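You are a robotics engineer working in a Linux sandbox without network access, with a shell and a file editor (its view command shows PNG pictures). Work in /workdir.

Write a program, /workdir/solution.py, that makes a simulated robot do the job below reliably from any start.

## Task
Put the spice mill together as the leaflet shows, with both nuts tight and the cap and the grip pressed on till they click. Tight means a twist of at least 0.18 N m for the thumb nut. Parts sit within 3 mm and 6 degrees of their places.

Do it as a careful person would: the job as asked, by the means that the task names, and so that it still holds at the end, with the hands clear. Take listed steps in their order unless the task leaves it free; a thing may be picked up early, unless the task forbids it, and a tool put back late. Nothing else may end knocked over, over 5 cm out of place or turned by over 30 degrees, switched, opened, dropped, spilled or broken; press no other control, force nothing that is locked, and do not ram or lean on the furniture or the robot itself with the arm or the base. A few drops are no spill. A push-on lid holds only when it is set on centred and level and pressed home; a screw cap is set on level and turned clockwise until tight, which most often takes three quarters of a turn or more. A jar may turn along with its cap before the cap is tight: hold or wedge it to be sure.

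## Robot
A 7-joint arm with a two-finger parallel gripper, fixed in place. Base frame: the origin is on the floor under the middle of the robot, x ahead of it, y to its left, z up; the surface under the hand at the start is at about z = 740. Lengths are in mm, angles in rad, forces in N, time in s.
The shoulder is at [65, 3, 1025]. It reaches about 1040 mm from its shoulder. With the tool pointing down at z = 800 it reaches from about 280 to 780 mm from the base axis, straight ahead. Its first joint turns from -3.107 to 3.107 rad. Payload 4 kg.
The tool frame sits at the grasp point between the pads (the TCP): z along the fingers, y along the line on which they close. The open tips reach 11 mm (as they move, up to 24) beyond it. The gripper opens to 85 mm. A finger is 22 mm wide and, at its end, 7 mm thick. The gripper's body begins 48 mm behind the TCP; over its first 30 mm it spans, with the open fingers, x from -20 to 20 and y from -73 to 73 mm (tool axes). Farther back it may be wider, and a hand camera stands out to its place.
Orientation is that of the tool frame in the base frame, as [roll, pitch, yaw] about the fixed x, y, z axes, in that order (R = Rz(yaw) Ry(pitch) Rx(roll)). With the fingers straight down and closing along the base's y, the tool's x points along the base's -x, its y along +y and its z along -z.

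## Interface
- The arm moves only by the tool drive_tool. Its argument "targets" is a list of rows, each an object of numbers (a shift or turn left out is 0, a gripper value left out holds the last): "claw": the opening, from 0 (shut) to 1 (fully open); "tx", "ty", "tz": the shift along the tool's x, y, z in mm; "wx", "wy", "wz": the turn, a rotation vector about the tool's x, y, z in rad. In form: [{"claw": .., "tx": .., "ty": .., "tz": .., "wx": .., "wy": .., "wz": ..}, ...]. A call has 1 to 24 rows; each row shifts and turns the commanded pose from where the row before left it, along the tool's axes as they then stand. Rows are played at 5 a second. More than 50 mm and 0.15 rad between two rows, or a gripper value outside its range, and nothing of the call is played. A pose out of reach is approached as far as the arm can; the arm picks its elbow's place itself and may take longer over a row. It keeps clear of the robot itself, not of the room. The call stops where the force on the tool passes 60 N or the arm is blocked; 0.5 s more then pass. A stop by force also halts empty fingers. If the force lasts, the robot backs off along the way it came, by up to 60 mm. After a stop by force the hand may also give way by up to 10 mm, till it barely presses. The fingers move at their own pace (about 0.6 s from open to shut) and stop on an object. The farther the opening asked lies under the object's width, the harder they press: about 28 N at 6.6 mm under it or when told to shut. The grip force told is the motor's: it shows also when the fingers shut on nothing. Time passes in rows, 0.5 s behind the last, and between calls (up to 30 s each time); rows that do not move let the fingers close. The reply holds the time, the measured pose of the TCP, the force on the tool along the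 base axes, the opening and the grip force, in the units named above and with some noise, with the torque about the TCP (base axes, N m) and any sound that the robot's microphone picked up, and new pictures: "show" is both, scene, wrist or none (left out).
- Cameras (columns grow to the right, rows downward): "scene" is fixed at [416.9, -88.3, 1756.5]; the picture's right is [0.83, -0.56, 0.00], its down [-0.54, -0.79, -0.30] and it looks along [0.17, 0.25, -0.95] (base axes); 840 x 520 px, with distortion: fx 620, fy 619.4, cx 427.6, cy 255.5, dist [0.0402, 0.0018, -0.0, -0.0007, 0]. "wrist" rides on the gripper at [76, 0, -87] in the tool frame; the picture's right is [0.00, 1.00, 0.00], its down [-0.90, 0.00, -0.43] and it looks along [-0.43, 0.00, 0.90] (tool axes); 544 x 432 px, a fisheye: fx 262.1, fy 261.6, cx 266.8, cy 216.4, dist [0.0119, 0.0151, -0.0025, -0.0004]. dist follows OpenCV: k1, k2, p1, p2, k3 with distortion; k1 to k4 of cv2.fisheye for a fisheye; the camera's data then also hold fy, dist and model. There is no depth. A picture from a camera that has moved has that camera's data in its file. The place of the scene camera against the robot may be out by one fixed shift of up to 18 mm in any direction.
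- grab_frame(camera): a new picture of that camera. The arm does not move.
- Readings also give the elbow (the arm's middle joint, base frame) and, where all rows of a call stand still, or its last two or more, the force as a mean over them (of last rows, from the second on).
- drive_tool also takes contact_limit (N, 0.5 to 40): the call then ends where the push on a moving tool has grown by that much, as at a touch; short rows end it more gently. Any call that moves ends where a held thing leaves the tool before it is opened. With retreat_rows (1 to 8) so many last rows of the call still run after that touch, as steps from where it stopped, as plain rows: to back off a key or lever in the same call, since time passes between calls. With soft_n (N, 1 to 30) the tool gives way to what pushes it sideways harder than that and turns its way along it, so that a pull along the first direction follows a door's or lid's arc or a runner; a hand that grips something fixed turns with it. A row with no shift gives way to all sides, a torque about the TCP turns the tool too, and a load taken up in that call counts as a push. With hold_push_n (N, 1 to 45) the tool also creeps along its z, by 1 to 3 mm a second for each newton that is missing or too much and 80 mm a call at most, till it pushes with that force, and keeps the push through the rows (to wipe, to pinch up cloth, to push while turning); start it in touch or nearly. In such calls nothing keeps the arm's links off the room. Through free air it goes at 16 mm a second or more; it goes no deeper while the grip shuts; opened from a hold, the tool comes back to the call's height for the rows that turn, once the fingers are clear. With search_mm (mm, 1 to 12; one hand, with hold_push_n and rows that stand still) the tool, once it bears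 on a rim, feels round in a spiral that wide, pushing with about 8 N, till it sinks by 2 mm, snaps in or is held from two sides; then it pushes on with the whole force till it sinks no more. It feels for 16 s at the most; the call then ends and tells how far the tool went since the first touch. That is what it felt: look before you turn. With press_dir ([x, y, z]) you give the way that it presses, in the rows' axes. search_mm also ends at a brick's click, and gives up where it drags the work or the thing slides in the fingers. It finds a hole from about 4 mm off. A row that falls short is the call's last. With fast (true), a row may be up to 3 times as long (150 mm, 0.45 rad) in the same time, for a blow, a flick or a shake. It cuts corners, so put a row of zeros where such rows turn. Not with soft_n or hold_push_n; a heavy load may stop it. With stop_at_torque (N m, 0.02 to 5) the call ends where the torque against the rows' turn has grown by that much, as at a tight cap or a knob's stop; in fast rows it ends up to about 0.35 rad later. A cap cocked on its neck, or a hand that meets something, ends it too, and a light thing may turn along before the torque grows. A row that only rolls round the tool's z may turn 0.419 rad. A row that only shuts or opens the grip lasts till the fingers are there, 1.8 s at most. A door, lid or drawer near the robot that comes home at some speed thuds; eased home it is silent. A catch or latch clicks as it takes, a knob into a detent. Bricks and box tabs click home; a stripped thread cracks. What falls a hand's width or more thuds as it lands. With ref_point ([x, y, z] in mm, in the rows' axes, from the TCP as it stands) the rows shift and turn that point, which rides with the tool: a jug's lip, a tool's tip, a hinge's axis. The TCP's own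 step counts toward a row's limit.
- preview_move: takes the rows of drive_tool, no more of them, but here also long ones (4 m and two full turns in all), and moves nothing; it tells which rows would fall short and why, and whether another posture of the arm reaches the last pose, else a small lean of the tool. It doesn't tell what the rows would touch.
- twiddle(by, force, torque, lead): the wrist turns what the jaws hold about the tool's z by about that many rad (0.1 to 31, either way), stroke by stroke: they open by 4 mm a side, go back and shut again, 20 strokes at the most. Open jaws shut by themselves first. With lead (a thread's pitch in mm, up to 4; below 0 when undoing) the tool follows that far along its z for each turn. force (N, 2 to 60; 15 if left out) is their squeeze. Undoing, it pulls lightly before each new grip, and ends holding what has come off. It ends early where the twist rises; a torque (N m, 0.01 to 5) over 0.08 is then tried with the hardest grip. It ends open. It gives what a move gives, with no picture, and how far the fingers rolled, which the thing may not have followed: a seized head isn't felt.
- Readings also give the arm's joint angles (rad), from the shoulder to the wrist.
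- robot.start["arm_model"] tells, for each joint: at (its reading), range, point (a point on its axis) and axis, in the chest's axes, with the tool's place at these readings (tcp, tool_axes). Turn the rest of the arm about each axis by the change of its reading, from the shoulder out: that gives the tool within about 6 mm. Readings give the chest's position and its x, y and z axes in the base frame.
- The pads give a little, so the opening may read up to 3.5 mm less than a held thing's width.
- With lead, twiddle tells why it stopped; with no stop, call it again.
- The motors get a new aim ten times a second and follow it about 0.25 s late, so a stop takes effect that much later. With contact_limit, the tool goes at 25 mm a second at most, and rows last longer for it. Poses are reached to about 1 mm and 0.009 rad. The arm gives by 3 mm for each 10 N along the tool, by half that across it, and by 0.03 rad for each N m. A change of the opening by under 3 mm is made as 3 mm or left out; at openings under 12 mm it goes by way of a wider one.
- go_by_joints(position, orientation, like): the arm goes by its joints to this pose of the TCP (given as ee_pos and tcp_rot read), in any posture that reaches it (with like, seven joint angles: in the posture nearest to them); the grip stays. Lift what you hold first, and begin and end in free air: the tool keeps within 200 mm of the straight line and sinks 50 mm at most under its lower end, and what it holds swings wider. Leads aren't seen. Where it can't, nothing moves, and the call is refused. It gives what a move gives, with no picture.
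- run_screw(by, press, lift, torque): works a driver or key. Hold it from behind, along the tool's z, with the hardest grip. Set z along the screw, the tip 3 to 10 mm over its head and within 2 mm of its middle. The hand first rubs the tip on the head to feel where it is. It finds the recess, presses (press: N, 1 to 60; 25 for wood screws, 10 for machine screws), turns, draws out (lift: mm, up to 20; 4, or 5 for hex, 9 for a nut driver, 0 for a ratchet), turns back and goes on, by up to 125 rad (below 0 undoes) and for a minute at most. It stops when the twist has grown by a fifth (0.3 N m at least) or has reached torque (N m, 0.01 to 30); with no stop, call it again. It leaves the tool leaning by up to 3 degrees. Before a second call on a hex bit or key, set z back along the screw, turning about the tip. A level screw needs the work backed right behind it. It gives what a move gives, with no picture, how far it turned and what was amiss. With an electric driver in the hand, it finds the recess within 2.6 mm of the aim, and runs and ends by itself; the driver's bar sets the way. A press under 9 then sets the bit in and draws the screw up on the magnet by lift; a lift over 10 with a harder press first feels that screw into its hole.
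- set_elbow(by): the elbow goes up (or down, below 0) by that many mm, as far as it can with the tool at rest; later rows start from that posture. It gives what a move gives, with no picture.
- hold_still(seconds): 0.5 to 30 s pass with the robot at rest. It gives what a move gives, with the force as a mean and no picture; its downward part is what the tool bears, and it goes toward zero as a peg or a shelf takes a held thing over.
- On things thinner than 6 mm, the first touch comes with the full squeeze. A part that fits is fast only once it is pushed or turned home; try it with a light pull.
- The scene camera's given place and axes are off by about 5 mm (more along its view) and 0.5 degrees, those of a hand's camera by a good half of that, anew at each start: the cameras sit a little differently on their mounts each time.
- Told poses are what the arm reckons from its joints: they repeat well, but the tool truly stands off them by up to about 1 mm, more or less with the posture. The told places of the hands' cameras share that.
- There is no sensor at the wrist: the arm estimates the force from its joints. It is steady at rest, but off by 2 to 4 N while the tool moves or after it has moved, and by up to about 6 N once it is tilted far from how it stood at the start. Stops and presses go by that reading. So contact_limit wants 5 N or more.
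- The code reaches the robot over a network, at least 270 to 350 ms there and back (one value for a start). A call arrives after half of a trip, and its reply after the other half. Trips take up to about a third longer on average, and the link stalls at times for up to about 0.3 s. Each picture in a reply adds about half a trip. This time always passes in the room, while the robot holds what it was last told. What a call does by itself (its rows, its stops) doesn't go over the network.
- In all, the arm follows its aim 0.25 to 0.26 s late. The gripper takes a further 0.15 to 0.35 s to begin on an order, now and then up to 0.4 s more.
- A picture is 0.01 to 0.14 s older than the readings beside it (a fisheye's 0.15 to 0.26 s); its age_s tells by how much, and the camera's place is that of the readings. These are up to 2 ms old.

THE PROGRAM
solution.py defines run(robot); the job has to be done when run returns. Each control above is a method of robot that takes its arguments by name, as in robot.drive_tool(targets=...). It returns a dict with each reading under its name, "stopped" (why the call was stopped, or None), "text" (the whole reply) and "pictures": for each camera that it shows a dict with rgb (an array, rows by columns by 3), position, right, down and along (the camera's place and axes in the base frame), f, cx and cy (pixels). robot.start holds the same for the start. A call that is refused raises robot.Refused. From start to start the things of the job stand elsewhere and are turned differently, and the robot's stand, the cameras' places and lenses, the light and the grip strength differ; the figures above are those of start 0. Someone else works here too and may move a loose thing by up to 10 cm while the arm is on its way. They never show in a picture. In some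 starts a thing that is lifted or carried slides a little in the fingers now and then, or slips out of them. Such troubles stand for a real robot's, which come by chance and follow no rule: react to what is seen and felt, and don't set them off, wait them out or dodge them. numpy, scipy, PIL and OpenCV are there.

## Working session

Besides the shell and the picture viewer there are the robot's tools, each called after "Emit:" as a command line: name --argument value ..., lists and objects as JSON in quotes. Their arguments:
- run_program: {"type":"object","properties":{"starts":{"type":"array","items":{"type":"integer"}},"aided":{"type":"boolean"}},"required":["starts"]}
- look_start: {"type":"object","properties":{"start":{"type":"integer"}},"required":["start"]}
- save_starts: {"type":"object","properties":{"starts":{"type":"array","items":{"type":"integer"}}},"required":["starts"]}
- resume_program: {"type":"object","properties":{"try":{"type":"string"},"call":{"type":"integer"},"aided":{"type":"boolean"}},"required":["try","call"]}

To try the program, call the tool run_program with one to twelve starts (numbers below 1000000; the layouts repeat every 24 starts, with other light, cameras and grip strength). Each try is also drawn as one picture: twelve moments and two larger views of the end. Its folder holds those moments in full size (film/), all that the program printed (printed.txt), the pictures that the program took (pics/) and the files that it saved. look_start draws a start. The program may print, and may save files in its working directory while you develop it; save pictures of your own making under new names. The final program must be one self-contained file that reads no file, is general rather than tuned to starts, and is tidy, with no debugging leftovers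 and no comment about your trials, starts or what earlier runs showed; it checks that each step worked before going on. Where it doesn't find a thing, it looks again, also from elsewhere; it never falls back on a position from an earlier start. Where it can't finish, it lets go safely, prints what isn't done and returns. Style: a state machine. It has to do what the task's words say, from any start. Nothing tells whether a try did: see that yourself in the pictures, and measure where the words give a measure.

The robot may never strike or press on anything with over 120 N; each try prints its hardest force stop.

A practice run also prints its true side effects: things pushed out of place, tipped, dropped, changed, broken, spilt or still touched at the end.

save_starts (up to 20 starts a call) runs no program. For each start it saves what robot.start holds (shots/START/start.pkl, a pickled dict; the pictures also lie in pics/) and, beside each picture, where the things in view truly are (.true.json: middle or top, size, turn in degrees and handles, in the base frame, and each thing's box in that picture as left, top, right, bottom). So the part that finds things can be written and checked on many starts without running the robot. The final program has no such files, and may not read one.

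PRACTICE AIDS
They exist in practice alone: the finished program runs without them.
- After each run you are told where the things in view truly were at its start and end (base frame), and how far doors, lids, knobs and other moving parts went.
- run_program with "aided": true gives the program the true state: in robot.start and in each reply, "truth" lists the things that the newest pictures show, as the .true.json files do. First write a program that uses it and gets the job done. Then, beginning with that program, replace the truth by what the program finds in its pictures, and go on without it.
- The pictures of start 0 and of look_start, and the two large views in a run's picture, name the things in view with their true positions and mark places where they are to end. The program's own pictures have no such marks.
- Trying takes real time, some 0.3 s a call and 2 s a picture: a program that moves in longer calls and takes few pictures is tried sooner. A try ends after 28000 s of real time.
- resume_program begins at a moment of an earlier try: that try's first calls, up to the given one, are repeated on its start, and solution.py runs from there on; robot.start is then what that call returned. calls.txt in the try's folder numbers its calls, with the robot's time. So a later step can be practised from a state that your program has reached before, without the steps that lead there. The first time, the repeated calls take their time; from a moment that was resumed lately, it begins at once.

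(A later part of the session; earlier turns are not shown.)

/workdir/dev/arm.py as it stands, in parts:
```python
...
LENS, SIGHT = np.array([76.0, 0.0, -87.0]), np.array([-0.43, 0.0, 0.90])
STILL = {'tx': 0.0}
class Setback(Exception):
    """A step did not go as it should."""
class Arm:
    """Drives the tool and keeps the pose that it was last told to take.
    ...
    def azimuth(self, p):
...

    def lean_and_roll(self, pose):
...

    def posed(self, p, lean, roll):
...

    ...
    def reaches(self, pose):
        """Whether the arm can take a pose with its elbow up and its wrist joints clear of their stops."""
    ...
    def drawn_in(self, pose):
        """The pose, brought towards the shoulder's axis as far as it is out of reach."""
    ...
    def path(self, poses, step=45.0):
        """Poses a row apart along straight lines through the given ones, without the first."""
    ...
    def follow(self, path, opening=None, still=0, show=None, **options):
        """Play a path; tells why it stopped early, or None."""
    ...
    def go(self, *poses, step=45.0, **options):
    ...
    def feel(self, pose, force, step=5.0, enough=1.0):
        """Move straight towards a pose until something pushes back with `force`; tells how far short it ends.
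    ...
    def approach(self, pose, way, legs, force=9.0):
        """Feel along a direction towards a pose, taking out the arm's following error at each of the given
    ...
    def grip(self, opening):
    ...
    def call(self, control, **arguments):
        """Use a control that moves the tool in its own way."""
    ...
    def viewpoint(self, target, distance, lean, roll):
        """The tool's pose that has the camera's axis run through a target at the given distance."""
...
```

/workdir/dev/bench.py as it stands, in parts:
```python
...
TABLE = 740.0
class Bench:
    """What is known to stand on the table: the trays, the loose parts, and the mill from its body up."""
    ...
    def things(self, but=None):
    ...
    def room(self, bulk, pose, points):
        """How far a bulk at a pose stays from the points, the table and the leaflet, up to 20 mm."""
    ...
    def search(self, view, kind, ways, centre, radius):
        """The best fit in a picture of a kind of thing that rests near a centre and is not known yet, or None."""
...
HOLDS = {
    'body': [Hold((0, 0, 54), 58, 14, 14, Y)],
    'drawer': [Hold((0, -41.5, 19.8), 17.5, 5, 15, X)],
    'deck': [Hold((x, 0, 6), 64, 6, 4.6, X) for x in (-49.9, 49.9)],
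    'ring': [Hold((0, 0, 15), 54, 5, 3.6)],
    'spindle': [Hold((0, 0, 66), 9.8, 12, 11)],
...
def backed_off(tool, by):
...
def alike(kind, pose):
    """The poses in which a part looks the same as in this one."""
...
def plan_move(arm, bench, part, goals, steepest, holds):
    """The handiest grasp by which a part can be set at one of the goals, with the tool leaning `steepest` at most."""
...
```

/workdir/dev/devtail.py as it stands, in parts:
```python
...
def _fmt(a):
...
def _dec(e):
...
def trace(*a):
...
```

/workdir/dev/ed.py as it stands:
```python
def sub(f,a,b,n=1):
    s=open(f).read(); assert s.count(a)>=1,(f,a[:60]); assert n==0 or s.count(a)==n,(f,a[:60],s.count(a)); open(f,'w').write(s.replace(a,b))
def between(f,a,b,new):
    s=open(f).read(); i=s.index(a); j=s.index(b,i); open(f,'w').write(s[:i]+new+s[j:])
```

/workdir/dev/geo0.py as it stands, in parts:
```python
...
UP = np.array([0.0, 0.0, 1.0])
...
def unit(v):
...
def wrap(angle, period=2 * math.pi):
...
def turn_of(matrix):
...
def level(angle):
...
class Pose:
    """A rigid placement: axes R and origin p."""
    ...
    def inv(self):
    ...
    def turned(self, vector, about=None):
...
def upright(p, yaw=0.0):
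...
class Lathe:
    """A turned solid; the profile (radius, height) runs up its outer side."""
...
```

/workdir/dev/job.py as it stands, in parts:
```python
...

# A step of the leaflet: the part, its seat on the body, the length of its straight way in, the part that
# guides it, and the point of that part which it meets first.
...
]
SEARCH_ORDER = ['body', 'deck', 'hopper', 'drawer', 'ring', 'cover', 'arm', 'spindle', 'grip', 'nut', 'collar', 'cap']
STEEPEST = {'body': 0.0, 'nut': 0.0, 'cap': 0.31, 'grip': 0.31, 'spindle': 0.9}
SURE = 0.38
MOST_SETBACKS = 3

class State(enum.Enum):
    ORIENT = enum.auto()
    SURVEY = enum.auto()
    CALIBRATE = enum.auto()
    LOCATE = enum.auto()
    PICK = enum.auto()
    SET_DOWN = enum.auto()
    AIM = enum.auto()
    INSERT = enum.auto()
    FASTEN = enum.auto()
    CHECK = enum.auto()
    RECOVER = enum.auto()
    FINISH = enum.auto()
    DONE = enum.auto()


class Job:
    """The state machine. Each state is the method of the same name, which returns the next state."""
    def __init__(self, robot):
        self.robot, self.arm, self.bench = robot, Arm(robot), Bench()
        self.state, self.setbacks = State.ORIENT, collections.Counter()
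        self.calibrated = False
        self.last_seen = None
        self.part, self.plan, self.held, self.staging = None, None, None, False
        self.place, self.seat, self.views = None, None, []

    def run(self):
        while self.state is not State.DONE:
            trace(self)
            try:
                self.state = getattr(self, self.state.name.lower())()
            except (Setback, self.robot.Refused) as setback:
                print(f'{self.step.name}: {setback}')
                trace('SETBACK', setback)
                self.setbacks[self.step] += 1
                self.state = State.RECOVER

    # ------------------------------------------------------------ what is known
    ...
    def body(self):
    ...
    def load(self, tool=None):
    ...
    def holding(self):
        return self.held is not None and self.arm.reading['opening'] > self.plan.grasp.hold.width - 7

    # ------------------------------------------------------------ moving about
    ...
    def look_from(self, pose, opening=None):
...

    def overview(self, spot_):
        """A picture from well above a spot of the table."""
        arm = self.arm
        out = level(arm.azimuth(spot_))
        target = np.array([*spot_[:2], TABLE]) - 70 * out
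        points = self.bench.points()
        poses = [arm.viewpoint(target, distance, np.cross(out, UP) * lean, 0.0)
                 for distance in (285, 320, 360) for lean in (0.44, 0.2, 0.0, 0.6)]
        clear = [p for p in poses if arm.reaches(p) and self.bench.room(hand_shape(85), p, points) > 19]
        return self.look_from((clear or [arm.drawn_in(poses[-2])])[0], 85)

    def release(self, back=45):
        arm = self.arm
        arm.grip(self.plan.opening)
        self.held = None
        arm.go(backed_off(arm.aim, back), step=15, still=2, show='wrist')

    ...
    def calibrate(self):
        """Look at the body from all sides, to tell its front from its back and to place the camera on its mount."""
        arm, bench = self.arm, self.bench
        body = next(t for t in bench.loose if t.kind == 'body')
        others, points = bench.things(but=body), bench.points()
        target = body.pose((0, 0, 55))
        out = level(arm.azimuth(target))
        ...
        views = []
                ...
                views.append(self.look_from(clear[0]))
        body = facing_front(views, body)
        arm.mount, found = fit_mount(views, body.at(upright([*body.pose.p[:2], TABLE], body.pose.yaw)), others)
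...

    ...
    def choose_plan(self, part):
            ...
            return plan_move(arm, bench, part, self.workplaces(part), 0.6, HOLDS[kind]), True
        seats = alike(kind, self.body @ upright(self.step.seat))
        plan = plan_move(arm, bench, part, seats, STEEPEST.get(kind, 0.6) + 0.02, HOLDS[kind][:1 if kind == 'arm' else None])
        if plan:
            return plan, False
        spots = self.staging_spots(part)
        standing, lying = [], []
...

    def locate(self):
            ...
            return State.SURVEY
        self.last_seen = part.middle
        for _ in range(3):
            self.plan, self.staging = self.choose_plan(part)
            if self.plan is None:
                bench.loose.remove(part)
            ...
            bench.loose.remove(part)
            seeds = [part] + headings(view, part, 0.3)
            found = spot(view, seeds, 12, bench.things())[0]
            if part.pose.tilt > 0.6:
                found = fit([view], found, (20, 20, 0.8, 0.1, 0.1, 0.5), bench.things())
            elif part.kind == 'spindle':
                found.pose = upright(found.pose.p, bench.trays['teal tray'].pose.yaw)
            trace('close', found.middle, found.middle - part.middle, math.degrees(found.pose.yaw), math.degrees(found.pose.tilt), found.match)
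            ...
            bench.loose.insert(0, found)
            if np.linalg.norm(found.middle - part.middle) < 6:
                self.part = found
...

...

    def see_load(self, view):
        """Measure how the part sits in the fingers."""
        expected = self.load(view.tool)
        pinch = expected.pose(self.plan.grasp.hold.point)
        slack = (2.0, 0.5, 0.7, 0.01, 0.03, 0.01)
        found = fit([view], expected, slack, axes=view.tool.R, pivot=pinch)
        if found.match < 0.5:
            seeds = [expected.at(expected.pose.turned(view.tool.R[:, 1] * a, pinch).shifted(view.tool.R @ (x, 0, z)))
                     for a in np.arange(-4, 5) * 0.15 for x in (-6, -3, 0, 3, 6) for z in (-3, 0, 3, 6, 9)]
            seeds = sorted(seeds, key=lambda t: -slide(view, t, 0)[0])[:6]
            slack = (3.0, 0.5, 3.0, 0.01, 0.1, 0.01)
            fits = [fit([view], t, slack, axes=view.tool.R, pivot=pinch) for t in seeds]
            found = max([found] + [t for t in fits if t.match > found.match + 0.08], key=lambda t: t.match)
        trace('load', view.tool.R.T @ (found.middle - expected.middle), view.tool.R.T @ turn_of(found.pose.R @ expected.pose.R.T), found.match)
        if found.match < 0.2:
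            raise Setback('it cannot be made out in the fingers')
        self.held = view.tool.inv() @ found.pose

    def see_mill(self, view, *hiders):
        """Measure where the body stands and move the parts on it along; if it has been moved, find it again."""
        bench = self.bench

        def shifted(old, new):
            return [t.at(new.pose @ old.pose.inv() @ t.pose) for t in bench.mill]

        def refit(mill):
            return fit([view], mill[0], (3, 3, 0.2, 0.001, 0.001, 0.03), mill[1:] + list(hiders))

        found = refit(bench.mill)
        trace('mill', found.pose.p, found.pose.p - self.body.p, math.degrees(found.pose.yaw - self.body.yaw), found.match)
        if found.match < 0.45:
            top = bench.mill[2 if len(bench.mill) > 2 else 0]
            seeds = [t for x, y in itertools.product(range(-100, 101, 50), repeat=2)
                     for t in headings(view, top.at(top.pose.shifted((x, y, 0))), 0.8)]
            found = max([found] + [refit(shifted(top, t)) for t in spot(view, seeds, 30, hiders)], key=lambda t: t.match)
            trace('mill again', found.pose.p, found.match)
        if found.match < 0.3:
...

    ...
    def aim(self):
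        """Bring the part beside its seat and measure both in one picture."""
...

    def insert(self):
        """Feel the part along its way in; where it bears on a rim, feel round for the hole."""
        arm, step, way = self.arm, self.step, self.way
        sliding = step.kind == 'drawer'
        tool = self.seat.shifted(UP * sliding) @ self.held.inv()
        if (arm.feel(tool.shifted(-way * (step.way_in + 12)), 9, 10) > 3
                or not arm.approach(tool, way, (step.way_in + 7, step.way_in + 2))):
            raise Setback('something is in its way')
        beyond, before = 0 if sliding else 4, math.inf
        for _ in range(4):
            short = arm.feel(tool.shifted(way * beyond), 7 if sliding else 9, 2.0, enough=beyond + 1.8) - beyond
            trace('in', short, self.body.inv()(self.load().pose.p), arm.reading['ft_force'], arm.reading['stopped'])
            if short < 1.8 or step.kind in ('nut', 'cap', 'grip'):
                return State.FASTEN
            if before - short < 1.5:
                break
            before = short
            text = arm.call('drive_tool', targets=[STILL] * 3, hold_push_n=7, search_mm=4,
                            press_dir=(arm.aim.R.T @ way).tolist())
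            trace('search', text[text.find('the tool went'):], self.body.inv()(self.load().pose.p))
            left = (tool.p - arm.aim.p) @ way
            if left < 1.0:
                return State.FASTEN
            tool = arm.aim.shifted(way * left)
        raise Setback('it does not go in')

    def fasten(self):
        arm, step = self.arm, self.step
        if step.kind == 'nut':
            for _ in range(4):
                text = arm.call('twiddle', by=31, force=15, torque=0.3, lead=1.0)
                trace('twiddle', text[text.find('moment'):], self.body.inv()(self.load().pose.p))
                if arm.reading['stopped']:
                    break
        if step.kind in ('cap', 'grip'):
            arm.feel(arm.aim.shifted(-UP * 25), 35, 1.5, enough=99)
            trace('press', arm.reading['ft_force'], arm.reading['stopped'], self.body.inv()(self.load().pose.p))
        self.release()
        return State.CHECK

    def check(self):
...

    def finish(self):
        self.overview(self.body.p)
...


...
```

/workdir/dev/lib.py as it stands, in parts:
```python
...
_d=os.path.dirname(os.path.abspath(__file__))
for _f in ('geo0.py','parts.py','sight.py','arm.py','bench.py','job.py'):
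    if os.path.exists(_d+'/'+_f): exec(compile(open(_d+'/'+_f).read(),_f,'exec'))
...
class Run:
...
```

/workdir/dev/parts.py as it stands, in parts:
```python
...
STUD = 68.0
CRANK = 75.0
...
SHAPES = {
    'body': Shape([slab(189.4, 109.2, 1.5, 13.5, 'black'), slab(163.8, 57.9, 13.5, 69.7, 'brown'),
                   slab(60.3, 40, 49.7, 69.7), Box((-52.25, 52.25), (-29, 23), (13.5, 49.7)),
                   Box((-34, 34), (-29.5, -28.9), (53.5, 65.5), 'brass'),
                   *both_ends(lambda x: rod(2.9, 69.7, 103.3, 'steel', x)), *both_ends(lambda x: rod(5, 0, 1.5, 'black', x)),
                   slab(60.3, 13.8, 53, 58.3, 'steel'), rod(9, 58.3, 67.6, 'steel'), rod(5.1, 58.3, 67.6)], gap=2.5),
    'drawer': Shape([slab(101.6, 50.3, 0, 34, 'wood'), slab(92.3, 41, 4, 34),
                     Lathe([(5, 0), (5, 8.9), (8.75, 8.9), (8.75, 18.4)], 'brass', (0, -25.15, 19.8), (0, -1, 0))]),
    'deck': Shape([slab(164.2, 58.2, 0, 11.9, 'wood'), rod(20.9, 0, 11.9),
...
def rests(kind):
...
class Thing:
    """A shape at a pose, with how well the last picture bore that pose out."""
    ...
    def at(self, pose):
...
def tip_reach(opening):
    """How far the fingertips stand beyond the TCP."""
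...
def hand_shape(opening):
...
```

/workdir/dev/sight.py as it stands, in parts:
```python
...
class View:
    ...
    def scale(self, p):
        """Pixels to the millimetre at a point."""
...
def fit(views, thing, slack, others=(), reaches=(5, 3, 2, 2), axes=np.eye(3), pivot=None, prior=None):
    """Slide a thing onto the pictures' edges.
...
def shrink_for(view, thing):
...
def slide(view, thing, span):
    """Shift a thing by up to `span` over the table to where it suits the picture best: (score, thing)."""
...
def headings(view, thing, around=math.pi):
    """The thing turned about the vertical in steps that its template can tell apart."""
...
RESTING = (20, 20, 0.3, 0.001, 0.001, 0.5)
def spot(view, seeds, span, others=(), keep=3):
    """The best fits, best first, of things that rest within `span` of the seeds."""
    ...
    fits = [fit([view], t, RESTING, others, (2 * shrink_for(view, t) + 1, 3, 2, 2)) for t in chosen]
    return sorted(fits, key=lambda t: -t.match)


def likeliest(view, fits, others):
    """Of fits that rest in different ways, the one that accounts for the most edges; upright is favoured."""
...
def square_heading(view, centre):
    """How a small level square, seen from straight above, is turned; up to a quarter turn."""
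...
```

View /workdir/dev/m1.png

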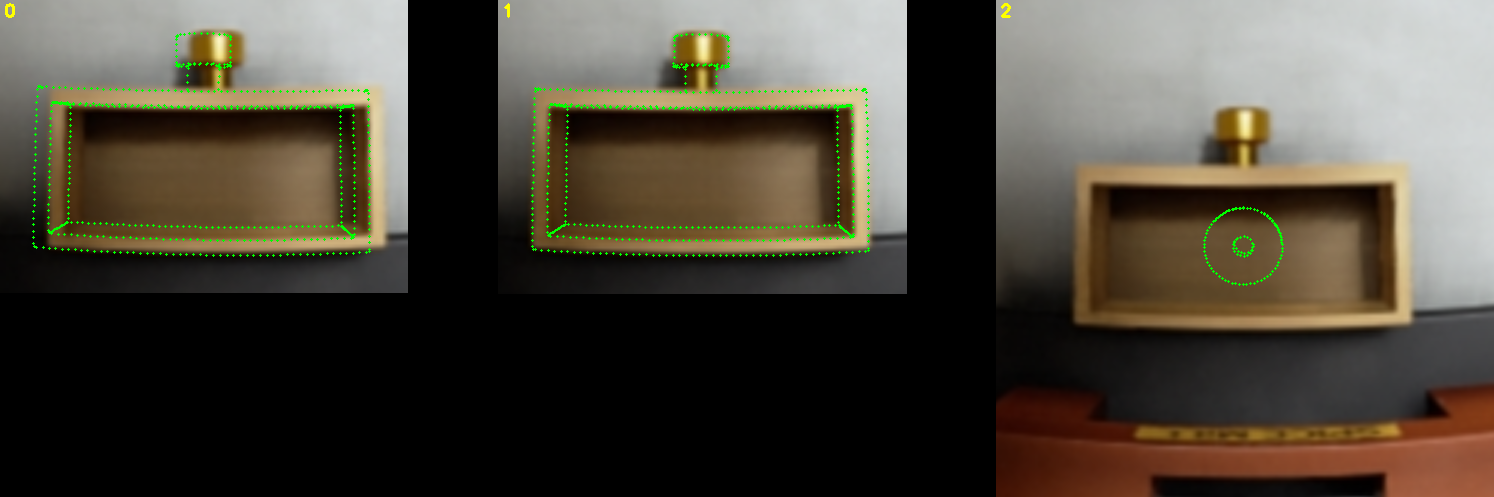

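```bash
cd /workdir/dev; python - <<'E'
from ed import *
sub('parts.py',"Lathe([(5, 0), (5, 8.9),","Lathe([(3, 0), (3, 8.9),")
sub('sight.py',"""    return sorted(fits, key=lambda t: -t.match)
""","""    best = max(fits, key=lambda t: t.match, default=None)
    if best and 0.25 < best.match < 0.75:
        nudge = 1.8 * shrink_for(view, best) / view.scale(best.middle)
        nudged = [best.at(best.pose.shifted(nudge * level(best.pose.yaw + k * math.pi / 2))) for k in range(4)]
        fits += [fit([view], t, RESTING, others, (4, 2, 2)) for t in nudged]
    return sorted(fits, key=lambda t: -t.match)
""")

between('job.py',"# A step of the leaflet","SEARCH_ORDER",'''# A step of the leaflet: the part, its seat on the body, the length of its straight way in, how far above the seat
# it stops until it is screwed or pressed home, the part that guides it, and the point of that part which it meets.
Step = collections.namedtuple('Step', 'name kind seat way_in proud guide mouth', defaults=(0, 'body', None))
SPINDLE_TIP = (0, 0, 112)
STEPS = [
    Step('body', 'body', None, 0),
    Step('spice catcher', 'drawer', (0, -3, 13.8), 52),
    Step('deck', 'deck', (0, 0, 69.8), 34),
    Step('grinding ring', 'ring', (0, 0, 71.8), 10, 0, 'deck', (0, 0, 12)),
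    Step('spindle', 'spindle', (0, 0, 56), 36),
    Step('hopper', 'hopper', (0, 0, 91.8), 85, 0, 'spindle', SPINDLE_TIP),
    Step('first thumb nut', 'nut', (-STUD, 0, 95.7), 8, 6),
    Step('second thumb nut', 'nut', (STUD, 0, 95.7), 8, 6),
    Step('hopper cover', 'cover', (0, 0, 135.8), 41, 0, 'spindle', SPINDLE_TIP),
    Step('red collar', 'collar', (0, 0, 145.8), 31, 0, 'spindle', SPINDLE_TIP),
    Step('crank arm', 'arm', (0, 0, 155.8), 21, 0, 'spindle', SPINDLE_TIP),
    Step('spindle cap', 'cap', (0, 0, 165.7), 11, 3, 'spindle', SPINDLE_TIP),
    Step('crank grip', 'grip', (CRANK, 0, 165.7), 13, 3, 'arm', (CRANK, 0, 19)),
]
''')
sub('job.py',"    FASTEN = enum.auto()\n","    SCREW = enum.auto()\n    PRESS = enum.auto()\n")
sub('job.py',"        self.place, self.seat, self.views = None, None, []\n","        self.place, self.seat, self.views, self.square = None, None, [], 0.0\n")
sub('job.py',"""                self.state = State.RECOVER
""","""                self.state, self.failed = State.RECOVER, self.state
""")
sub('job.py',"        self.state, self.setbacks = State.ORIENT,","        self.state, self.failed, self.setbacks = State.ORIENT, None,")
sub('job.py',"""        return self.held is not None and self.arm.reading['opening'] > self.plan.grasp.hold.width - 7
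""","""        return self.held is not None and self.arm.reading['opening'] > self.plan.grasp.hold.width - 5

    def insist_on_load(self):
        if not self.holding():
            raise Setback('it has slipped out of the fingers')
""")
between('job.py',"    def overview(","    def release(",'''    def vantage(self, target, distances, towards, roll=0.0):
        """A picture of a target from the first of the given distances and leans that is in reach and has room."""
        arm, points = self.arm, self.bench.points()
        poses = [arm.viewpoint(target, distance, np.cross(toward, UP), roll) for distance in distances for toward in towards]
        clear = (p for p in poses if arm.reaches(p) and self.bench.room(hand_shape(85), p, points) > 19)
        pose = next(clear, None)
        return pose and self.look_from(pose, 85 if self.held is None else None)

    def overview(self, place):
        """A picture from well above a place on the table."""
        arm = self.arm
        out = level(arm.azimuth(place))
        target = np.array([*place[:2], TABLE]) - 70 * out
        return (self.vantage(target, (285, 320, 360), [lean * out for lean in (0.44, 0.2, 0.0, 0.6)])
                or self.look_from(arm.drawn_in(arm.viewpoint(target, 380, np.zeros(3), 0.0)), 85))

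''')
between('job.py',"        others, points = bench.things(but=body)","        body = facing_front",'''        others, target = bench.things(but=body), body.pose((0, 0, 55))
        out = level(arm.azimuth(target))
        side = np.cross(UP, out)
        round_trip = (-2.2, -0.3 * out), (-1.2, 0.3 * side), (0.0, 0.45 * out), (1.2, -0.3 * side), (2.2, 0.15 * out)
        views = [self.vantage(target, (195, 220, 250), [toward + extra * out for extra in (0, 0.15, 0.3, 0.5)], roll)
                 for roll, toward in round_trip]
        views = [view for view in views if view]
''')
sub('job.py',"""        seats = alike(kind, self.body @ upright(self.step.seat))
        plan = plan_move(arm, bench, part, seats, STEEPEST.get(kind, 0.6) + 0.02, HOLDS[kind][:1 if kind == 'arm' else None])
        if plan:
            return plan, False
""","""        for yaw in (self.square, self.square - math.copysign(math.pi / 2, self.square)) if kind == 'arm' else (0,):
            seats = alike(kind, self.body @ upright(self.step.seat, yaw))
            holds = HOLDS[kind][:1] if kind == 'arm' else HOLDS[kind]
            plan = plan_move(arm, bench, part, seats, STEEPEST.get(kind, 0.6) + 0.02, holds)
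            if plan:
                return plan, False
""")
sub('job.py',"""        self.last_seen = part.middle
        for _ in range(3):""","""        self.last_seen = part.middle
        if part.kind == 'arm':
            self.read_square()
        for _ in range(3):""")
sub('job.py',"""            seeds = [part] + headings(view, part, 0.3)
            found = spot(view, seeds, 12, bench.things())[0]
            if part.pose.tilt > 0.6:""","""            fits = spot(view, [part] + headings(view, part, 0.3), 12, bench.things())[:1]
            if self.setbacks[self.step]:
                fits += filter(None, [bench.search(view, part.kind, rests(part.kind), part.middle, 45)])
            found = likeliest(view, fits, bench.things())
            if 0.6 < found.pose.tilt < 2.5:""")
sub('job.py',"elif part.kind == 'spindle':\n                found.pose","elif part.kind == 'spindle' and not self.setbacks[self.step]:\n                found.pose")
sub('job.py',"            if np.linalg.norm(found.middle - part.middle) < 6:","            if np.linalg.norm(found.middle - part.middle) < 6 and abs(found.pose.tilt - part.pose.tilt) < 0.5:")
between('job.py',"    def see_load(","    def see_mill(",'''    def see_load(self, view):
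        """Measure how the part sits in the fingers; a part that has slid has gone downwards or tipped."""
        self.insist_on_load()
        expected, y = self.load(view.tool), view.tool.R[:, 1]
        pinch = view.tool((0, 0, tip_reach(view.opening) - self.plan.grasp.hold.depth))
        down = unit(y * y[2] - UP)
        axes = np.array([np.cross(y, down), y, down]).T

        def trial(sunk, tipped):
            return expected.at(expected.pose.turned(y * tipped, pinch).shifted(down * sunk))

        def merit(seed, slack):
            found = fit([view], seed, slack, axes=axes, pivot=pinch)
            sideways, _, sunk = ((found.pose @ expected.pose.inv())(pinch) - pinch) @ axes
            return found.match - min(0.03 * sideways ** 2, 0.12) - 0.03 * (abs(sunk) > 0.6), found

        trials = [merit(trial(sunk, 0), (1.0, 0.6, 0.12, 0.008, 0.012, 0.008)) for sunk in (0, 1.5, 3, 5, 7.5)]
        if max(score for score, _ in trials) < 0.45:
            seeds = [trial(sunk, tipped) for sunk in (0, 3, 6, 9, 13) for tipped in np.arange(-7, 8) * 0.08]
            seeds = sorted(seeds, key=lambda t: -slide(view, t, 2)[0])[:6]
            trials += [(score - 0.05, t) for score, t in (merit(t, (2, 0.6, 1, 0.02, 0.08, 0.02)) for t in seeds)]
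        found = max(trials, key=lambda t: t[0])[1]
        trace('load', view.tool.R.T @ (found.middle - expected.middle), view.tool.R.T @ turn_of(found.pose.R @ expected.pose.R.T), found.match, [s for s, _ in trials[:5]])
        if found.match < 0.25:
            raise Setback('it cannot be made out in the fingers')
        self.held = view.tool.inv() @ found.pose

    def read_square(self):
        """Look straight down on the spindle to see how its square is turned."""
        R = self.arm.posed(self.body.p, np.zeros(3), 0.0).R
        view = self.look_from(Pose(self.body((0, 0, 235)) - R @ LENS, R), 85)
        collar = fit([view], self.bench.mill[-1], (2, 2, 0.1, 0.001, 0.001, 0.001), reaches=(10, 6, 3, 2))
        self.square = wrap(square_heading(view, collar.pose((0, 0, 17))) - self.body.yaw, math.pi / 2)
        trace('square', math.degrees(self.square), collar.match)

''')
sub('job.py',"tip_reach(view.opening)","tip_reach(self.arm.opening)")
between('job.py',"    def insert(","    def finish(",'''    def insert(self):
        """Feel the part along its way in; where it bears on a rim, feel round for the hole."""
        arm, step, way = self.arm, self.step, self.way
        sliding = step.kind == 'drawer'
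        tool = self.seat.shifted(UP * sliding - way * step.proud) @ self.held.inv()
        left = step.way_in - step.proud
        if (arm.feel(tool.shifted(-way * (left + 12)), 9, 10) > 3 or not arm.approach(tool, way, (left + 7, left + 2))):
            raise Setback('something is in its way')
        if step.kind in ('hopper', 'spindle'):
            arm.approach(tool, way, (15,))
        beyond = 0 if sliding else 3.5
        enough = 1.5 if sliding else 2.0 if step.proud else 3.5
        for tries in itertools.count():
            before, left = left + 9, arm.feel(tool.shifted(way * beyond), 7 if sliding else 9, 2.0, beyond + enough) - beyond
            trace('in', left, self.body.inv()(self.load().pose.p), arm.reading['ft_force'], arm.reading['stopped'])
            self.insist_on_load()
            if left < enough:
                break
            if tries == 3 or tries and before - 9 - left < 1.5:
                raise Setback('it does not go in')
            text = arm.call('drive_tool', targets=[STILL] * 3, hold_push_n=7, search_mm=4,
                            press_dir=(arm.aim.R.T @ way).tolist())
            trace('search', text[text.find('the tool went'):], self.body.inv()(self.load().pose.p))
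            tool = arm.aim.shifted(way * ((tool.p - arm.aim.p) @ way))
            if (tool.p - arm.aim.p) @ way < enough:
                break
        if step.kind == 'nut':
            return State.SCREW
        if step.kind == 'arm':
            self.turn_crank()
        self.release()
        return State.PRESS if step.proud else State.CHECK

    def turn_crank(self):
        """Turn the arm to where the leaflet shows it, and a little beyond first, for the play on the square."""
        arm, hub = self.arm, self.load().pose.p
        off = wrap(self.body.yaw - self.load().pose.yaw)
        if abs(off) > 0.03:
            start = arm.aim.shifted(UP * 0.5)
            angles = np.r_[np.linspace(0, off + math.copysign(0.14, off), 12), off]
            arm.run([start.turned(UP * a, hub) for a in angles], still=1)
        self.seat = upright(self.seat.p, self.body.yaw)

    def screw(self):
        """Run the nut down its stud until the twist is well above what counts as tight."""
        arm = self.arm
        rolled = 0.0
        while rolled < 80:
            text = arm.call('twiddle', by=31, force=15, torque=0.3, lead=1.0)
            rolled += arm.reading['fingers rolled']
            trace('twiddle', rolled, text[text.find('moment'):], self.body.inv()(self.load().pose.p))
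            if arm.reading['stopped']:
                break
        self.release()
        return State.CHECK

    def press(self):
        """Press the part down with the shut fingertips until it clicks."""
        arm, step = self.arm, self.step
        top = self.seat((0, 0, SHAPES[step.kind].hi[2]))
        tool = arm.posed(top + UP * tip_reach(0), np.zeros(3), arm.lean_and_roll(arm.aim)[1])
        arm.go(tool.shifted(UP * 20), opening=0, still=5)
        arm.approach(tool, -UP, (12,))
        short = arm.feel(tool.shifted(-UP * 8), 7, 1.5, 20) - 8
        trace('touch', short, arm.reading['text'])
        for force in (20, 30, 40):
            text = arm.call('drive_tool', targets=[STILL] * 10, hold_push_n=force)
            trace('press', force, arm.pose.p - tool.p, text[text.find('mean force'):])
            if 'click' in text:
                break
        arm.go(tool.shifted(UP * 12), step=6)
        arm.go(tool.shifted(UP * 35), opening=60, still=4, show='wrist')
        return State.CHECK

    def check(self):
        """See whether the part sits in its place, sticks on its way there, or is gone."""
        bench, step = self.bench, self.step
        seated = Thing(step.kind, self.seat)
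        view = None
        if step.kind == 'drawer':
            view = self.vantage(seated.pose((0, -35, 20)), (180, 210, 240), [a * self.way for a in (0.85, 0.7)])
        view = view or self.arm.view()
        self.see_mill(view, seated)
        fits = [fit([view], seated.at(self.seat.shifted(-self.way * out)), (0.8, 0.8, 0.8, 0.03, 0.03, 0.03), bench.mill)
                for out in np.arange(0, step.way_in + 4, 3)]
        found = max(fits, key=lambda t: t.match + 0.05 * (t is fits[0]))
        trace('check', self.body.inv()(found.pose.p), math.degrees(found.pose.tilt), math.degrees(found.pose.yaw - self.body.yaw), found.match, [t.match for t in fits[:6]])
        if found.match < 0.3:
            self.last_seen = self.seat.p
            raise Setback('it is not on the mill')
        bench.mill.append(found)
        return State.LOCATE if len(bench.mill) < len(STEPS) else State.FINISH

    def recover(self):
        """Draw back from whatever went wrong and choose where to go on."""
        arm, bench = self.arm, self.bench
        arm.follow([], still=2, show='both')
        if self.setbacks[self.step] > MOST_SETBACKS:
            return State.DONE
        if self.holding():
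            if self.staging:
                return State.SET_DOWN
            depth = (self.load().pose.p - (self.body @ self.place).p) @ self.way + self.step.way_in + 8
            if depth > 0:
                arm.follow(arm.path([arm.aim, arm.aim.shifted(-self.way * depth)], 5))
            return State.AIM
        if self.held is not None:
            self.last_seen, self.held = arm.pose.p, None
        if self.plan and arm.opening < self.plan.opening:
            arm.grip(self.plan.opening)
        arm.follow(arm.path([arm.aim, arm.drawn_in(backed_off(arm.aim, 40))], 10))
        if self.failed is State.INSERT:
            return State.CHECK
        return State.ORIENT if len(bench.trays) < 2 else State.LOCATE if self.calibrated else State.SURVEY

''')
sub('job.py',"MOST_SETBACKS = 3","MOST_SETBACKS = 4")
E
grep -n "fingers rolled\|strokes" ../runs/013_start9/*.txt | head -2 | cut -c1-200
cat > t9.py <<'E'
from lib import *
import lib
lib.trace=lambda *a: print(*[lib._fmt(x) for x in a])
for run,ns in (('013_start9',(31,46,60,74,90,126,145,162,176,191,206,233)),('013_start0',(70,86,100,136,150,197))):
  r=Run(run)
  for n in ns:
    k=[k for k in r.states if k[0]<n and k[1]=='AIM'][-1]
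    try: e=r.states[k]
    except KeyError: continue
    def fix(e):
        if e[0]=='N' and e[1]=='Hold': return ('N','Hold',e[2][:3]+[('V',e[2][2][1]-1.4)]+e[2][3:])
        if e[0]=='N': return ('N',e[1],[fix(x) for x in e[2]])
        if e[0]=='D': return ('D',{k:fix(v) for k,v in e[1].items()})
        return e
    st=lib._dec(fix(e)); j=Job.__new__(Job); vars(j).update(st['job']); j.bench=Bench(); vars(j.bench).update(st['bench']); j.arm=Arm.__new__(Arm); j.arm.reading={'opening':r.shots[n][2]}
    r.state=lambda n:st
    print(n,j.step.kind,end=' '); j.see_load(r.view(n))
E
python t9.py
```

```text
../runs/013_start9/trace.txt:171:[132] twiddle moment: [0.19, -0.02, -0.11] | opening: 37.2 | grip_force: 0.1 | fingers rolled: 16.581 | strokes: 6 [-67.73   0.02  99.74]
../runs/013_start9/trace.txt:172:[133] twiddle moment: [0.11, 0.19, 0.03] | opening: 37.2 | grip_force: 0.1 | fingers rolled: 12.566 | strokes: 5 [-67.34   0.4   97.84]
31 drawer load [-0.36  0.14 -1.37] [-0.    0.05  0.  ] 0.50 (0.40, 0.29, 0.28, 0.29, 0.35)
46 deck load [-0.39 -0.8  -0.41] [ 0.01  0.   -0.01] 0.66 (0.66, 0.46, 0.38, 0.32, 0.28)
60 ring load [-0.17  0.16 -0.01] [-0. -0.  0.] 0.51 (0.51, 0.42, 0.35, 0.10, 0.16)
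74 spindle load [-0.34 -0.48 -0.03] [ 0. -0. -0.] 0.52 (0.52, 0.40, 0.25, 0.24, 0.19)
90 hopper load [-0.99  0.14  4.91] [ 0. -0.  0.] 0.66 (0.37, 0.34, 0.45, 0.63, 0.51)
126 nut load [-0.79 -0.25 -0.01] [ 0. -0. -0.] 0.70 (0.68, 0.48, 0.35, 0.14, 0.24)
145 nut load [-0.14  0.03 -0.  ] [ 0.  0. -0.] 0.64 (0.64, 0.49, 0.33, 0.01, 0.18)
162 cover load [-1.28 -0.63  0.06] [ 0.   -0.01 -0.  ] 0.81 (0.76, 0.44, 0.14, 0.18, 0.18)
176 collar load [-1.2   0.23 -0.01] [0. 0. 0.] 0.54 (0.49, 0.32, 0.04, 0.23, 0.31)
191 arm load [ 0.74  0.23 -0.36] [-0.    0.01  0.  ] 0.61 (0.59, 0.47, 0.37, 0.34, 0.31)
206 cap load [-0.68 -1.42 -0.11] [-0. -0. -0.] 0.73 (0.72, 0.28, 0.26, 0.19, 0.18)
233 grip load [-1.3   0.14 -0.02] [ 0. -0.  0.] 0.64 (0.59, 0.38, 0.07, 0.11, 0.19)
70 spindle load [0.35 0.29 1.5 ] [0. 0. 0.] 0.47 (0.41, 0.44, 0.36, 0.31, 0.25)
86 hopper load [ 0.37 -0.22  0.02] [ 0.   -0.01  0.  ] 0.63 (0.62, 0.51, 0.43, 0.33, 0.26)
100 nut load [-0.08  0.03 -0.  ] [ 0. -0. -0.] 0.66 (0.66, 0.52, 0.38, 0.04, 0.17)
136 cover load [-0.04 -0.13 -0.01] [ 0.   -0.01 -0.  ] 0.70 (0.70, 0.51, 0.37, 0.10, 0.17)
150 collar load [-0.78 -0.55 -0.5 ] [ 0.   -0.19  0.  ] 0.54 (0.36, 0.28, 0.28, 0.30, 0.24)
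197 arm load [ 0.65 -0.82 -0.54] [0.   0.01 0.  ] 0.68 (0.66, 0.47, 0.46, 0.32, 0.29)
```

```bash
cd /workdir/dev; python - <<'E'
from ed import *
sub('job.py',"rolled += arm.reading['fingers rolled']","rolled += arm.reading.get('fingers rolled', 15.123)")
E
python mk.py; python -c "import ast;ast.parse(open('../solution.py').read())"; python -m pyflakes ../solution.py 2>&1 | head
```

```text
python3.13: No module named pyflakes
```

Emit:
run_program --starts '[3,0,9,1,5,7]'

```text
start 3: the program ran to its end; ended at 1264 s after 285 calls; force stops 0; side effects: none; picture: runs/014_start3/film.png
truly, at the start (base frame, mm): spice mill body middle [594.0, 14.0, 792.0], turned -13.0 degrees; spice catcher middle [660.0, 342.0, 762.0], turned -88.0 degrees; mill deck middle [758.0, 305.0, 756.0], turned -88.0 degrees; grinding ring middle [578.0, 240.0, 755.0], turned -88.0 degrees; grinding spindle middle [663.0, 232.0, 805.0], turned -88.0 degrees; brass hopper middle [748.0, -216.0, 767.0], turned -90.0 degrees; hopper cover middle [659.0, -156.0, 750.0], turned -90.0 degrees; red collar middle [658.0, -236.0, 750.0], turned -90.0 degrees; crank arm middle [567.0, -174.0, 756.0], turned -90.0 degrees; thumb nut middle [573.0, 380.0, 752.0], turned -88.0 degrees; thumb nut middle [575.0, 318.0, 752.0], turned -88.0 degrees; spindle cap middle [658.0, -296.0, 753.0], turned -90.0 degrees; crank grip middle [493.0, -216.0, 753.0], turned 60.0 degrees; teal mill tray middle [666.0, 303.0, 749.0], turned -88.0 degrees
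truly, at the end (base frame, mm): spice mill body middle [563.0, 45.0, 792.0], turned -85.0 degrees; spice catcher middle [551.0, 43.0, 771.0], turned -85.0 degrees; mill deck middle [564.0, 44.0, 821.0], turned -85.0 degrees; grinding ring middle [564.0, 44.0, 822.0], turned -100.0 degrees; brass hopper middle [564.0, 45.0, 854.0], turned -85.0 degrees; hopper cover middle [564.0, 45.0, 881.0], turned -14.0 degrees; red collar middle [563.0, 46.0, 891.0], turned -65.0 degrees; crank arm middle [570.0, 7.0, 903.0], turned -80.0 degrees; thumb nut middle [569.0, -23.0, 843.0], turned 174.0 degrees; thumb nut middle [557.0, 112.0, 843.0], turned -124.0 degrees; spindle cap middle [564.0, 44.0, 918.0], turned 17.0 degrees; crank grip middle [575.0, -32.0, 913.0], turned 10.0 degrees; teal mill tray middle [666.0, 302.0, 749.0], turned -88.0 degrees
crank grip: the arm did not get there
crank grip: it is nowhere in sight
crank grip: it is nowhere in sight
crank grip: it is nowhere in sight
crank grip: it is nowhere in sight

start 0: the program ran to its end; ended at 1091 s after 249 calls; force stops 0; side effects: none; picture: runs/014_start0/film.png
truly, at the start (base frame, mm): spice mill body middle [618.0, 80.0, 792.0], turned -61.0 degrees; spice catcher middle [668.0, 382.0, 762.0], turned -93.0 degrees; mill deck middle [762.0, 337.0, 756.0], turned -93.0 degrees; grinding ring middle [578.0, 286.0, 755.0], turned -93.0 degrees; grinding spindle middle [662.0, 272.0, 805.0], turned -93.0 degrees; brass hopper middle [754.0, -172.0, 767.0], turned -92.0 degrees; hopper cover middle [665.0, -109.0, 750.0], turned -92.0 degrees; red collar middle [663.0, -189.0, 750.0], turned -92.0 degrees; crank arm middle [571.0, -194.0, 756.0], turned -62.0 degrees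; thumb nut middle [585.0, 426.0, 752.0], turned -93.0 degrees; thumb nut middle [582.0, 364.0, 752.0], turned -93.0 degrees; spindle cap middle [661.0, -249.0, 753.0], turned -92.0 degrees; crank grip middle [491.0, -104.0, 753.0], turned 49.0 degrees; blue mill tray middle [662.0, -169.0, 746.0], turned -92.0 degrees
truly, at the end (base frame, mm): spice mill body middle [552.0, 89.0, 792.0], turned -80.0 degrees; spice catcher middle [540.0, 87.0, 771.0], turned -80.0 degrees; mill deck middle [552.0, 89.0, 821.0], turned -80.0 degrees; grinding ring middle [553.0, 89.0, 822.0], turned -112.0 degrees; brass hopper middle [551.0, 88.0, 854.0], turned -80.0 degrees; hopper cover middle [551.0, 88.0, 881.0], turned -50.0 degrees; crank arm middle [557.0, 50.0, 905.0], turned -80.0 degrees; thumb nut middle [563.0, 22.0, 843.0], turned -164.0 degrees; thumb nut middle [540.0, 156.0, 843.0], turned -135.0 degrees; spindle cap middle [551.0, 87.0, 915.0], turned -32.0 degrees; crank grip middle [491.0, -104.0, 753.0], turned 49.0 degrees; teal mill tray middle [671.0, 342.0, 749.0], turned -93.0 degrees
spindle cap: the arm did not get there
spindle cap: it is nowhere in sight
spindle cap: it is nowhere in sight
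spindle cap: it is nowhere in sight
spindle cap: it is nowhere in sight

start 9: the program ran to its end; ended at 355 s after 122 calls; force stops 0; side effects: mill hopper is still touched; picture: runs/014_start9/film.png
truly, at the start (base frame, mm): spice mill body middle [574.0, -469.0, 792.0], turned -150.0 degrees; spice catcher middle [770.0, -245.0, 762.0], turned -135.0 degrees; mill deck middle [810.0, -341.0, 756.0], turned -135.0 degrees; grinding ring middle [639.0, -255.0, 755.0], turned -135.0 degrees; grinding spindle middle [692.0, -322.0, 805.0], turned -135.0 degrees; brass hopper middle [441.0, -682.0, 767.0], turned -135.0 degrees; hopper cover middle [420.0, -576.0, 750.0], turned -135.0 degrees; red collar middle [363.0, -632.0, 750.0], turned -135.0 degrees; crank arm middle [322.0, -560.0, 756.0], turned -146.0 degrees; thumb nut middle [737.0, -156.0, 752.0], turned -135.0 degrees; thumb nut middle [694.0, -200.0, 752.0], turned -135.0 degrees; spindle cap middle [321.0, -675.0, 753.0], turned -135.0 degrees; crank grip middle [255.0, -516.0, 753.0], turned -10.0 degrees
truly, at the end (base frame, mm): spice mill body middle [441.0, -318.0, 792.0], turned -130.0 degrees; spice catcher middle [431.0, -310.0, 771.0], turned -129.0 degrees; mill deck middle [441.0, -318.0, 821.0], turned -129.0 degrees; grinding ring middle [442.0, -318.0, 822.0], turned -113.0 degrees; grinding spindle middle [441.0, -318.0, 856.0], turned -124.0 degrees; brass hopper middle [442.0, -319.0, 950.0], turned -130.0 degrees; hopper cover middle [420.0, -576.0, 750.0], turned -135.0 degrees; red collar middle [363.0, -632.0, 750.0], turned -135.0 degrees; crank arm middle [322.0, -560.0, 756.0], turned -146.0 degrees; thumb nut middle [737.0, -156.0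, 752.0], turned -135.0 degrees; thumb nut middle [694.0, -200.0, 752.0], turned -135.0 degrees; spindle cap middle [321.0, -675.0, 753.0], turned -135.0 degrees; crank grip middle [255.0, -516.0, 753.0], turned -10.0 degrees; teal mill tray middle [745.0, -276.0, 749.0], turned -135.0 degrees; blue mill tray middle [376.0, -617.0, 746.0], turned -135.0 degrees
body: the arm did not get there
body: the arm did not get there
hopper: something is in its way
hopper: something is in its way
hopper: something is in its way
hopper: something is in its way
hopper: something is in its way

start 1: the program ran to its end; ended at 356 s after 90 calls; force stops 0; side effects: mill drawer is still touched; picture: runs/014_start1/film.png
truly, at the start (base frame, mm): spice mill body middle [455.0, 483.0, 792.0], turned 177.0 degrees; spice catcher middle [256.0, 728.0, 762.0], turned -42.0 degrees; mill deck middle [350.0, 773.0, 756.0], turned -42.0 degrees; grinding ring middle [274.0, 598.0, 755.0], turned -42.0 degrees; grinding spindle middle [338.0, 654.0, 805.0], turned -42.0 degrees; brass hopper middle [740.0, 380.0, 767.0], turned -43.0 degrees; hopper cover middle [635.0, 354.0, 750.0], turned -43.0 degrees; red collar middle [694.0, 300.0, 750.0], turned -43.0 degrees; crank arm middle [583.0, 286.0, 756.0], turned 101.0 degrees; thumb nut middle [169.0, 691.0, 752.0], turned -42.0 degrees; thumb nut middle [216.0, 650.0, 752.0], turned -42.0 degrees; spindle cap middle [738.0, 259.0, 753.0], turned -43.0 degrees; crank grip middle [700.0, 222.0, 759.0], turned -8.0 degrees
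truly, at the end (base frame, mm): spice mill body middle [383.0, 412.0, 792.0], turned 142.0 degrees; spice catcher middle [346.0, 356.0, 800.0], turned -38.0 degrees; mill deck middle [350.0, 773.0, 756.0], turned -42.0 degrees; grinding ring middle [274.0, 598.0, 755.0], turned -42.0 degrees; grinding spindle middle [338.0, 654.0, 805.0], turned -42.0 degrees; brass hopper middle [740.0, 380.0, 767.0], turned -43.0 degrees; hopper cover middle [635.0, 354.0, 750.0], turned -43.0 degrees; red collar middle [694.0, 300.0, 750.0], turned -43.0 degrees; crank arm middle [583.0, 286.0, 756.0], turned 101.0 degrees; thumb nut middle [169.0, 691.0, 752.0], turned -42.0 degrees; thumb nut middle [216.0, 650.0, 752.0], turned -42.0 degrees; spindle cap middle [738.0, 259.0, 753.0], turned -43.0 degrees; crank grip middle [700.0, 222.0, 759.0], turned -8.0 degrees; blue mill tray middle [678.0, 312.0, 746.0], turned -43.0 degrees; teal mill tray middle [289.0, 705.0, 749.0], turned -42.0 degrees
body: the arm did not get there
spice catcher: the arm did not get there
spice catcher: it does not go in
spice catcher: it does not go in
spice catcher: it does not go in
spice catcher: it does not go in

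start 5: the program ran to its end; ended at 1234 s after 274 calls; force stops 0; side effects: none; picture: runs/014_start5/film.png
truly, at the start (base frame, mm): spice mill body middle [612.0, -139.0, 792.0], turned -153.0 degrees; spice catcher middle [661.0, 185.0, 762.0], turned -95.0 degrees; mill deck middle [753.0, 138.0, 756.0], turned -95.0 degrees; grinding ring middle [567.0, 93.0, 755.0], turned -95.0 degrees; grinding spindle middle [651.0, 76.0, 805.0], turned -95.0 degrees; brass hopper middle [744.0, -370.0, 767.0], turned -90.0 degrees; hopper cover middle [654.0, -310.0, 750.0], turned -90.0 degrees; red collar middle [654.0, -390.0, 750.0], turned -90.0 degrees; crank arm middle [562.0, -329.0, 756.0], turned -90.0 degrees; thumb nut middle [579.0, 232.0, 752.0], turned -95.0 degrees; thumb nut middle [574.0, 170.0, 752.0], turned -95.0 degrees; spindle cap middle [654.0, -450.0, 753.0], turned -90.0 degrees; crank grip middle [623.0, -456.0, 758.0], turned 54.0 degrees
truly, at the end (base frame, mm): spice mill body middle [546.0, -106.0, 792.0], turned -102.0 degrees; spice catcher middle [534.0, -104.0, 771.0], turned -102.0 degrees; mill deck middle [547.0, -106.0, 821.0], turned -102.0 degrees; grinding ring middle [547.0, -106.0, 822.0], turned -112.0 degrees; brass hopper middle [546.0, -106.0, 854.0], turned -102.0 degrees; hopper cover middle [546.0, -106.0, 881.0], turned 67.0 degrees; crank arm middle [545.0, -144.0, 903.0], turned -92.0 degrees; thumb nut middle [532.0, -173.0, 843.0], turned -47.0 degrees; thumb nut middle [561.0, -40.0, 843.0], turned 2.0 degrees; spindle cap middle [546.0, -107.0, 918.0], turned -49.0 degrees; crank grip middle [543.0, -184.0, 912.0], turned 84.0 degrees; teal mill tray middle [662.0, 145.0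, 749.0], turned -95.0 degrees
body: it is not where it was seen
body: it is not where it was seen
crank grip: the arm did not get there
crank grip: it is not on the mill
crank grip: the arm did not get there
crank grip: it is nowhere in sight
crank grip: it is nowhere in sight

start 7: the program ran to its end; ended at 221 s after 50 calls; force stops 0; side effects: none; picture: runs/014_start7/film.png
truly, at the start (base frame, mm): spice mill body middle [684.0, -18.0, 792.0], turned 164.0 degrees; spice catcher middle [668.0, 259.0, 762.0], turned -92.0 degrees; mill deck middle [762.0, 215.0, 756.0], turned -92.0 degrees; grinding ring middle [578.0, 162.0, 755.0], turned -92.0 degrees; grinding spindle middle [662.0, 149.0, 805.0], turned -92.0 degrees; brass hopper middle [744.0, -270.0, 767.0], turned -90.0 degrees; hopper cover middle [654.0, -210.0, 750.0], turned -90.0 degrees; red collar middle [654.0, -290.0, 750.0], turned -90.0 degrees; crank arm middle [572.0, -277.0, 756.0], turned -73.0 degrees; thumb nut middle [584.0, 302.0, 752.0], turned -92.0 degrees; thumb nut middle [581.0, 240.0, 752.0], turned -92.0 degrees; spindle cap middle [654.0, -350.0, 753.0], turned -90.0 degrees; crank grip middle [483.0, -322.0, 753.0], turned 141.0 degrees; blue mill tray middle [652.0, -270.0, 746.0], turned -90.0 degrees; tea towel middle [442.0, -599.0, 764.0], its own corners [[556.0, -615.0, 741.0], [463.0, -570.0, 741.0], [324.0, -645.0, 741.0], [390.0, -558.0, 741.0]], 19% lying open
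truly, at the end (base frame, mm): spice mill body middle [684.0, -18.0, 792.0], turned 164.0 degrees; spice catcher middle [668.0, 259.0, 762.0], turned -92.0 degrees; mill deck middle [762.0, 215.0, 756.0], turned -92.0 degrees; grinding ring middle [578.0, 162.0, 755.0], turned -92.0 degrees; grinding spindle middle [662.0, 149.0, 805.0], turned -92.0 degrees; brass hopper middle [744.0, -270.0, 767.0], turned -90.0 degrees; hopper cover middle [654.0, -210.0, 750.0], turned -90.0 degrees; red collar middle [654.0, -290.0, 750.0], turned -90.0 degrees; crank arm middle [572.0, -277.0, 756.0], turned -73.0 degrees; thumb nut middle [584.0, 302.0, 752.0], turned -92.0 degrees; thumb nut middle [581.0, 240.0, 752.0], turned -92.0 degrees; spindle cap middle [654.0, -350.0, 753.0], turned -90.0 degrees; crank grip middle [483.0, -322.0, 753.0], turned 141.0 degrees; spice mill leaflet middle [927.0, -11.0, 873.0], turned -89.0 degrees; teal mill tray middle [670.0, 218.0, 749.0], turned -92.0 degrees; blue mill tray middle [652.0, -270.0, 746.0], turned -90.0 degrees
body: it is not where it was seen
body: it is not where it was seen
body: it is not where it was seen
body: it is not where it was seen
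body: it is not where it was seen
```

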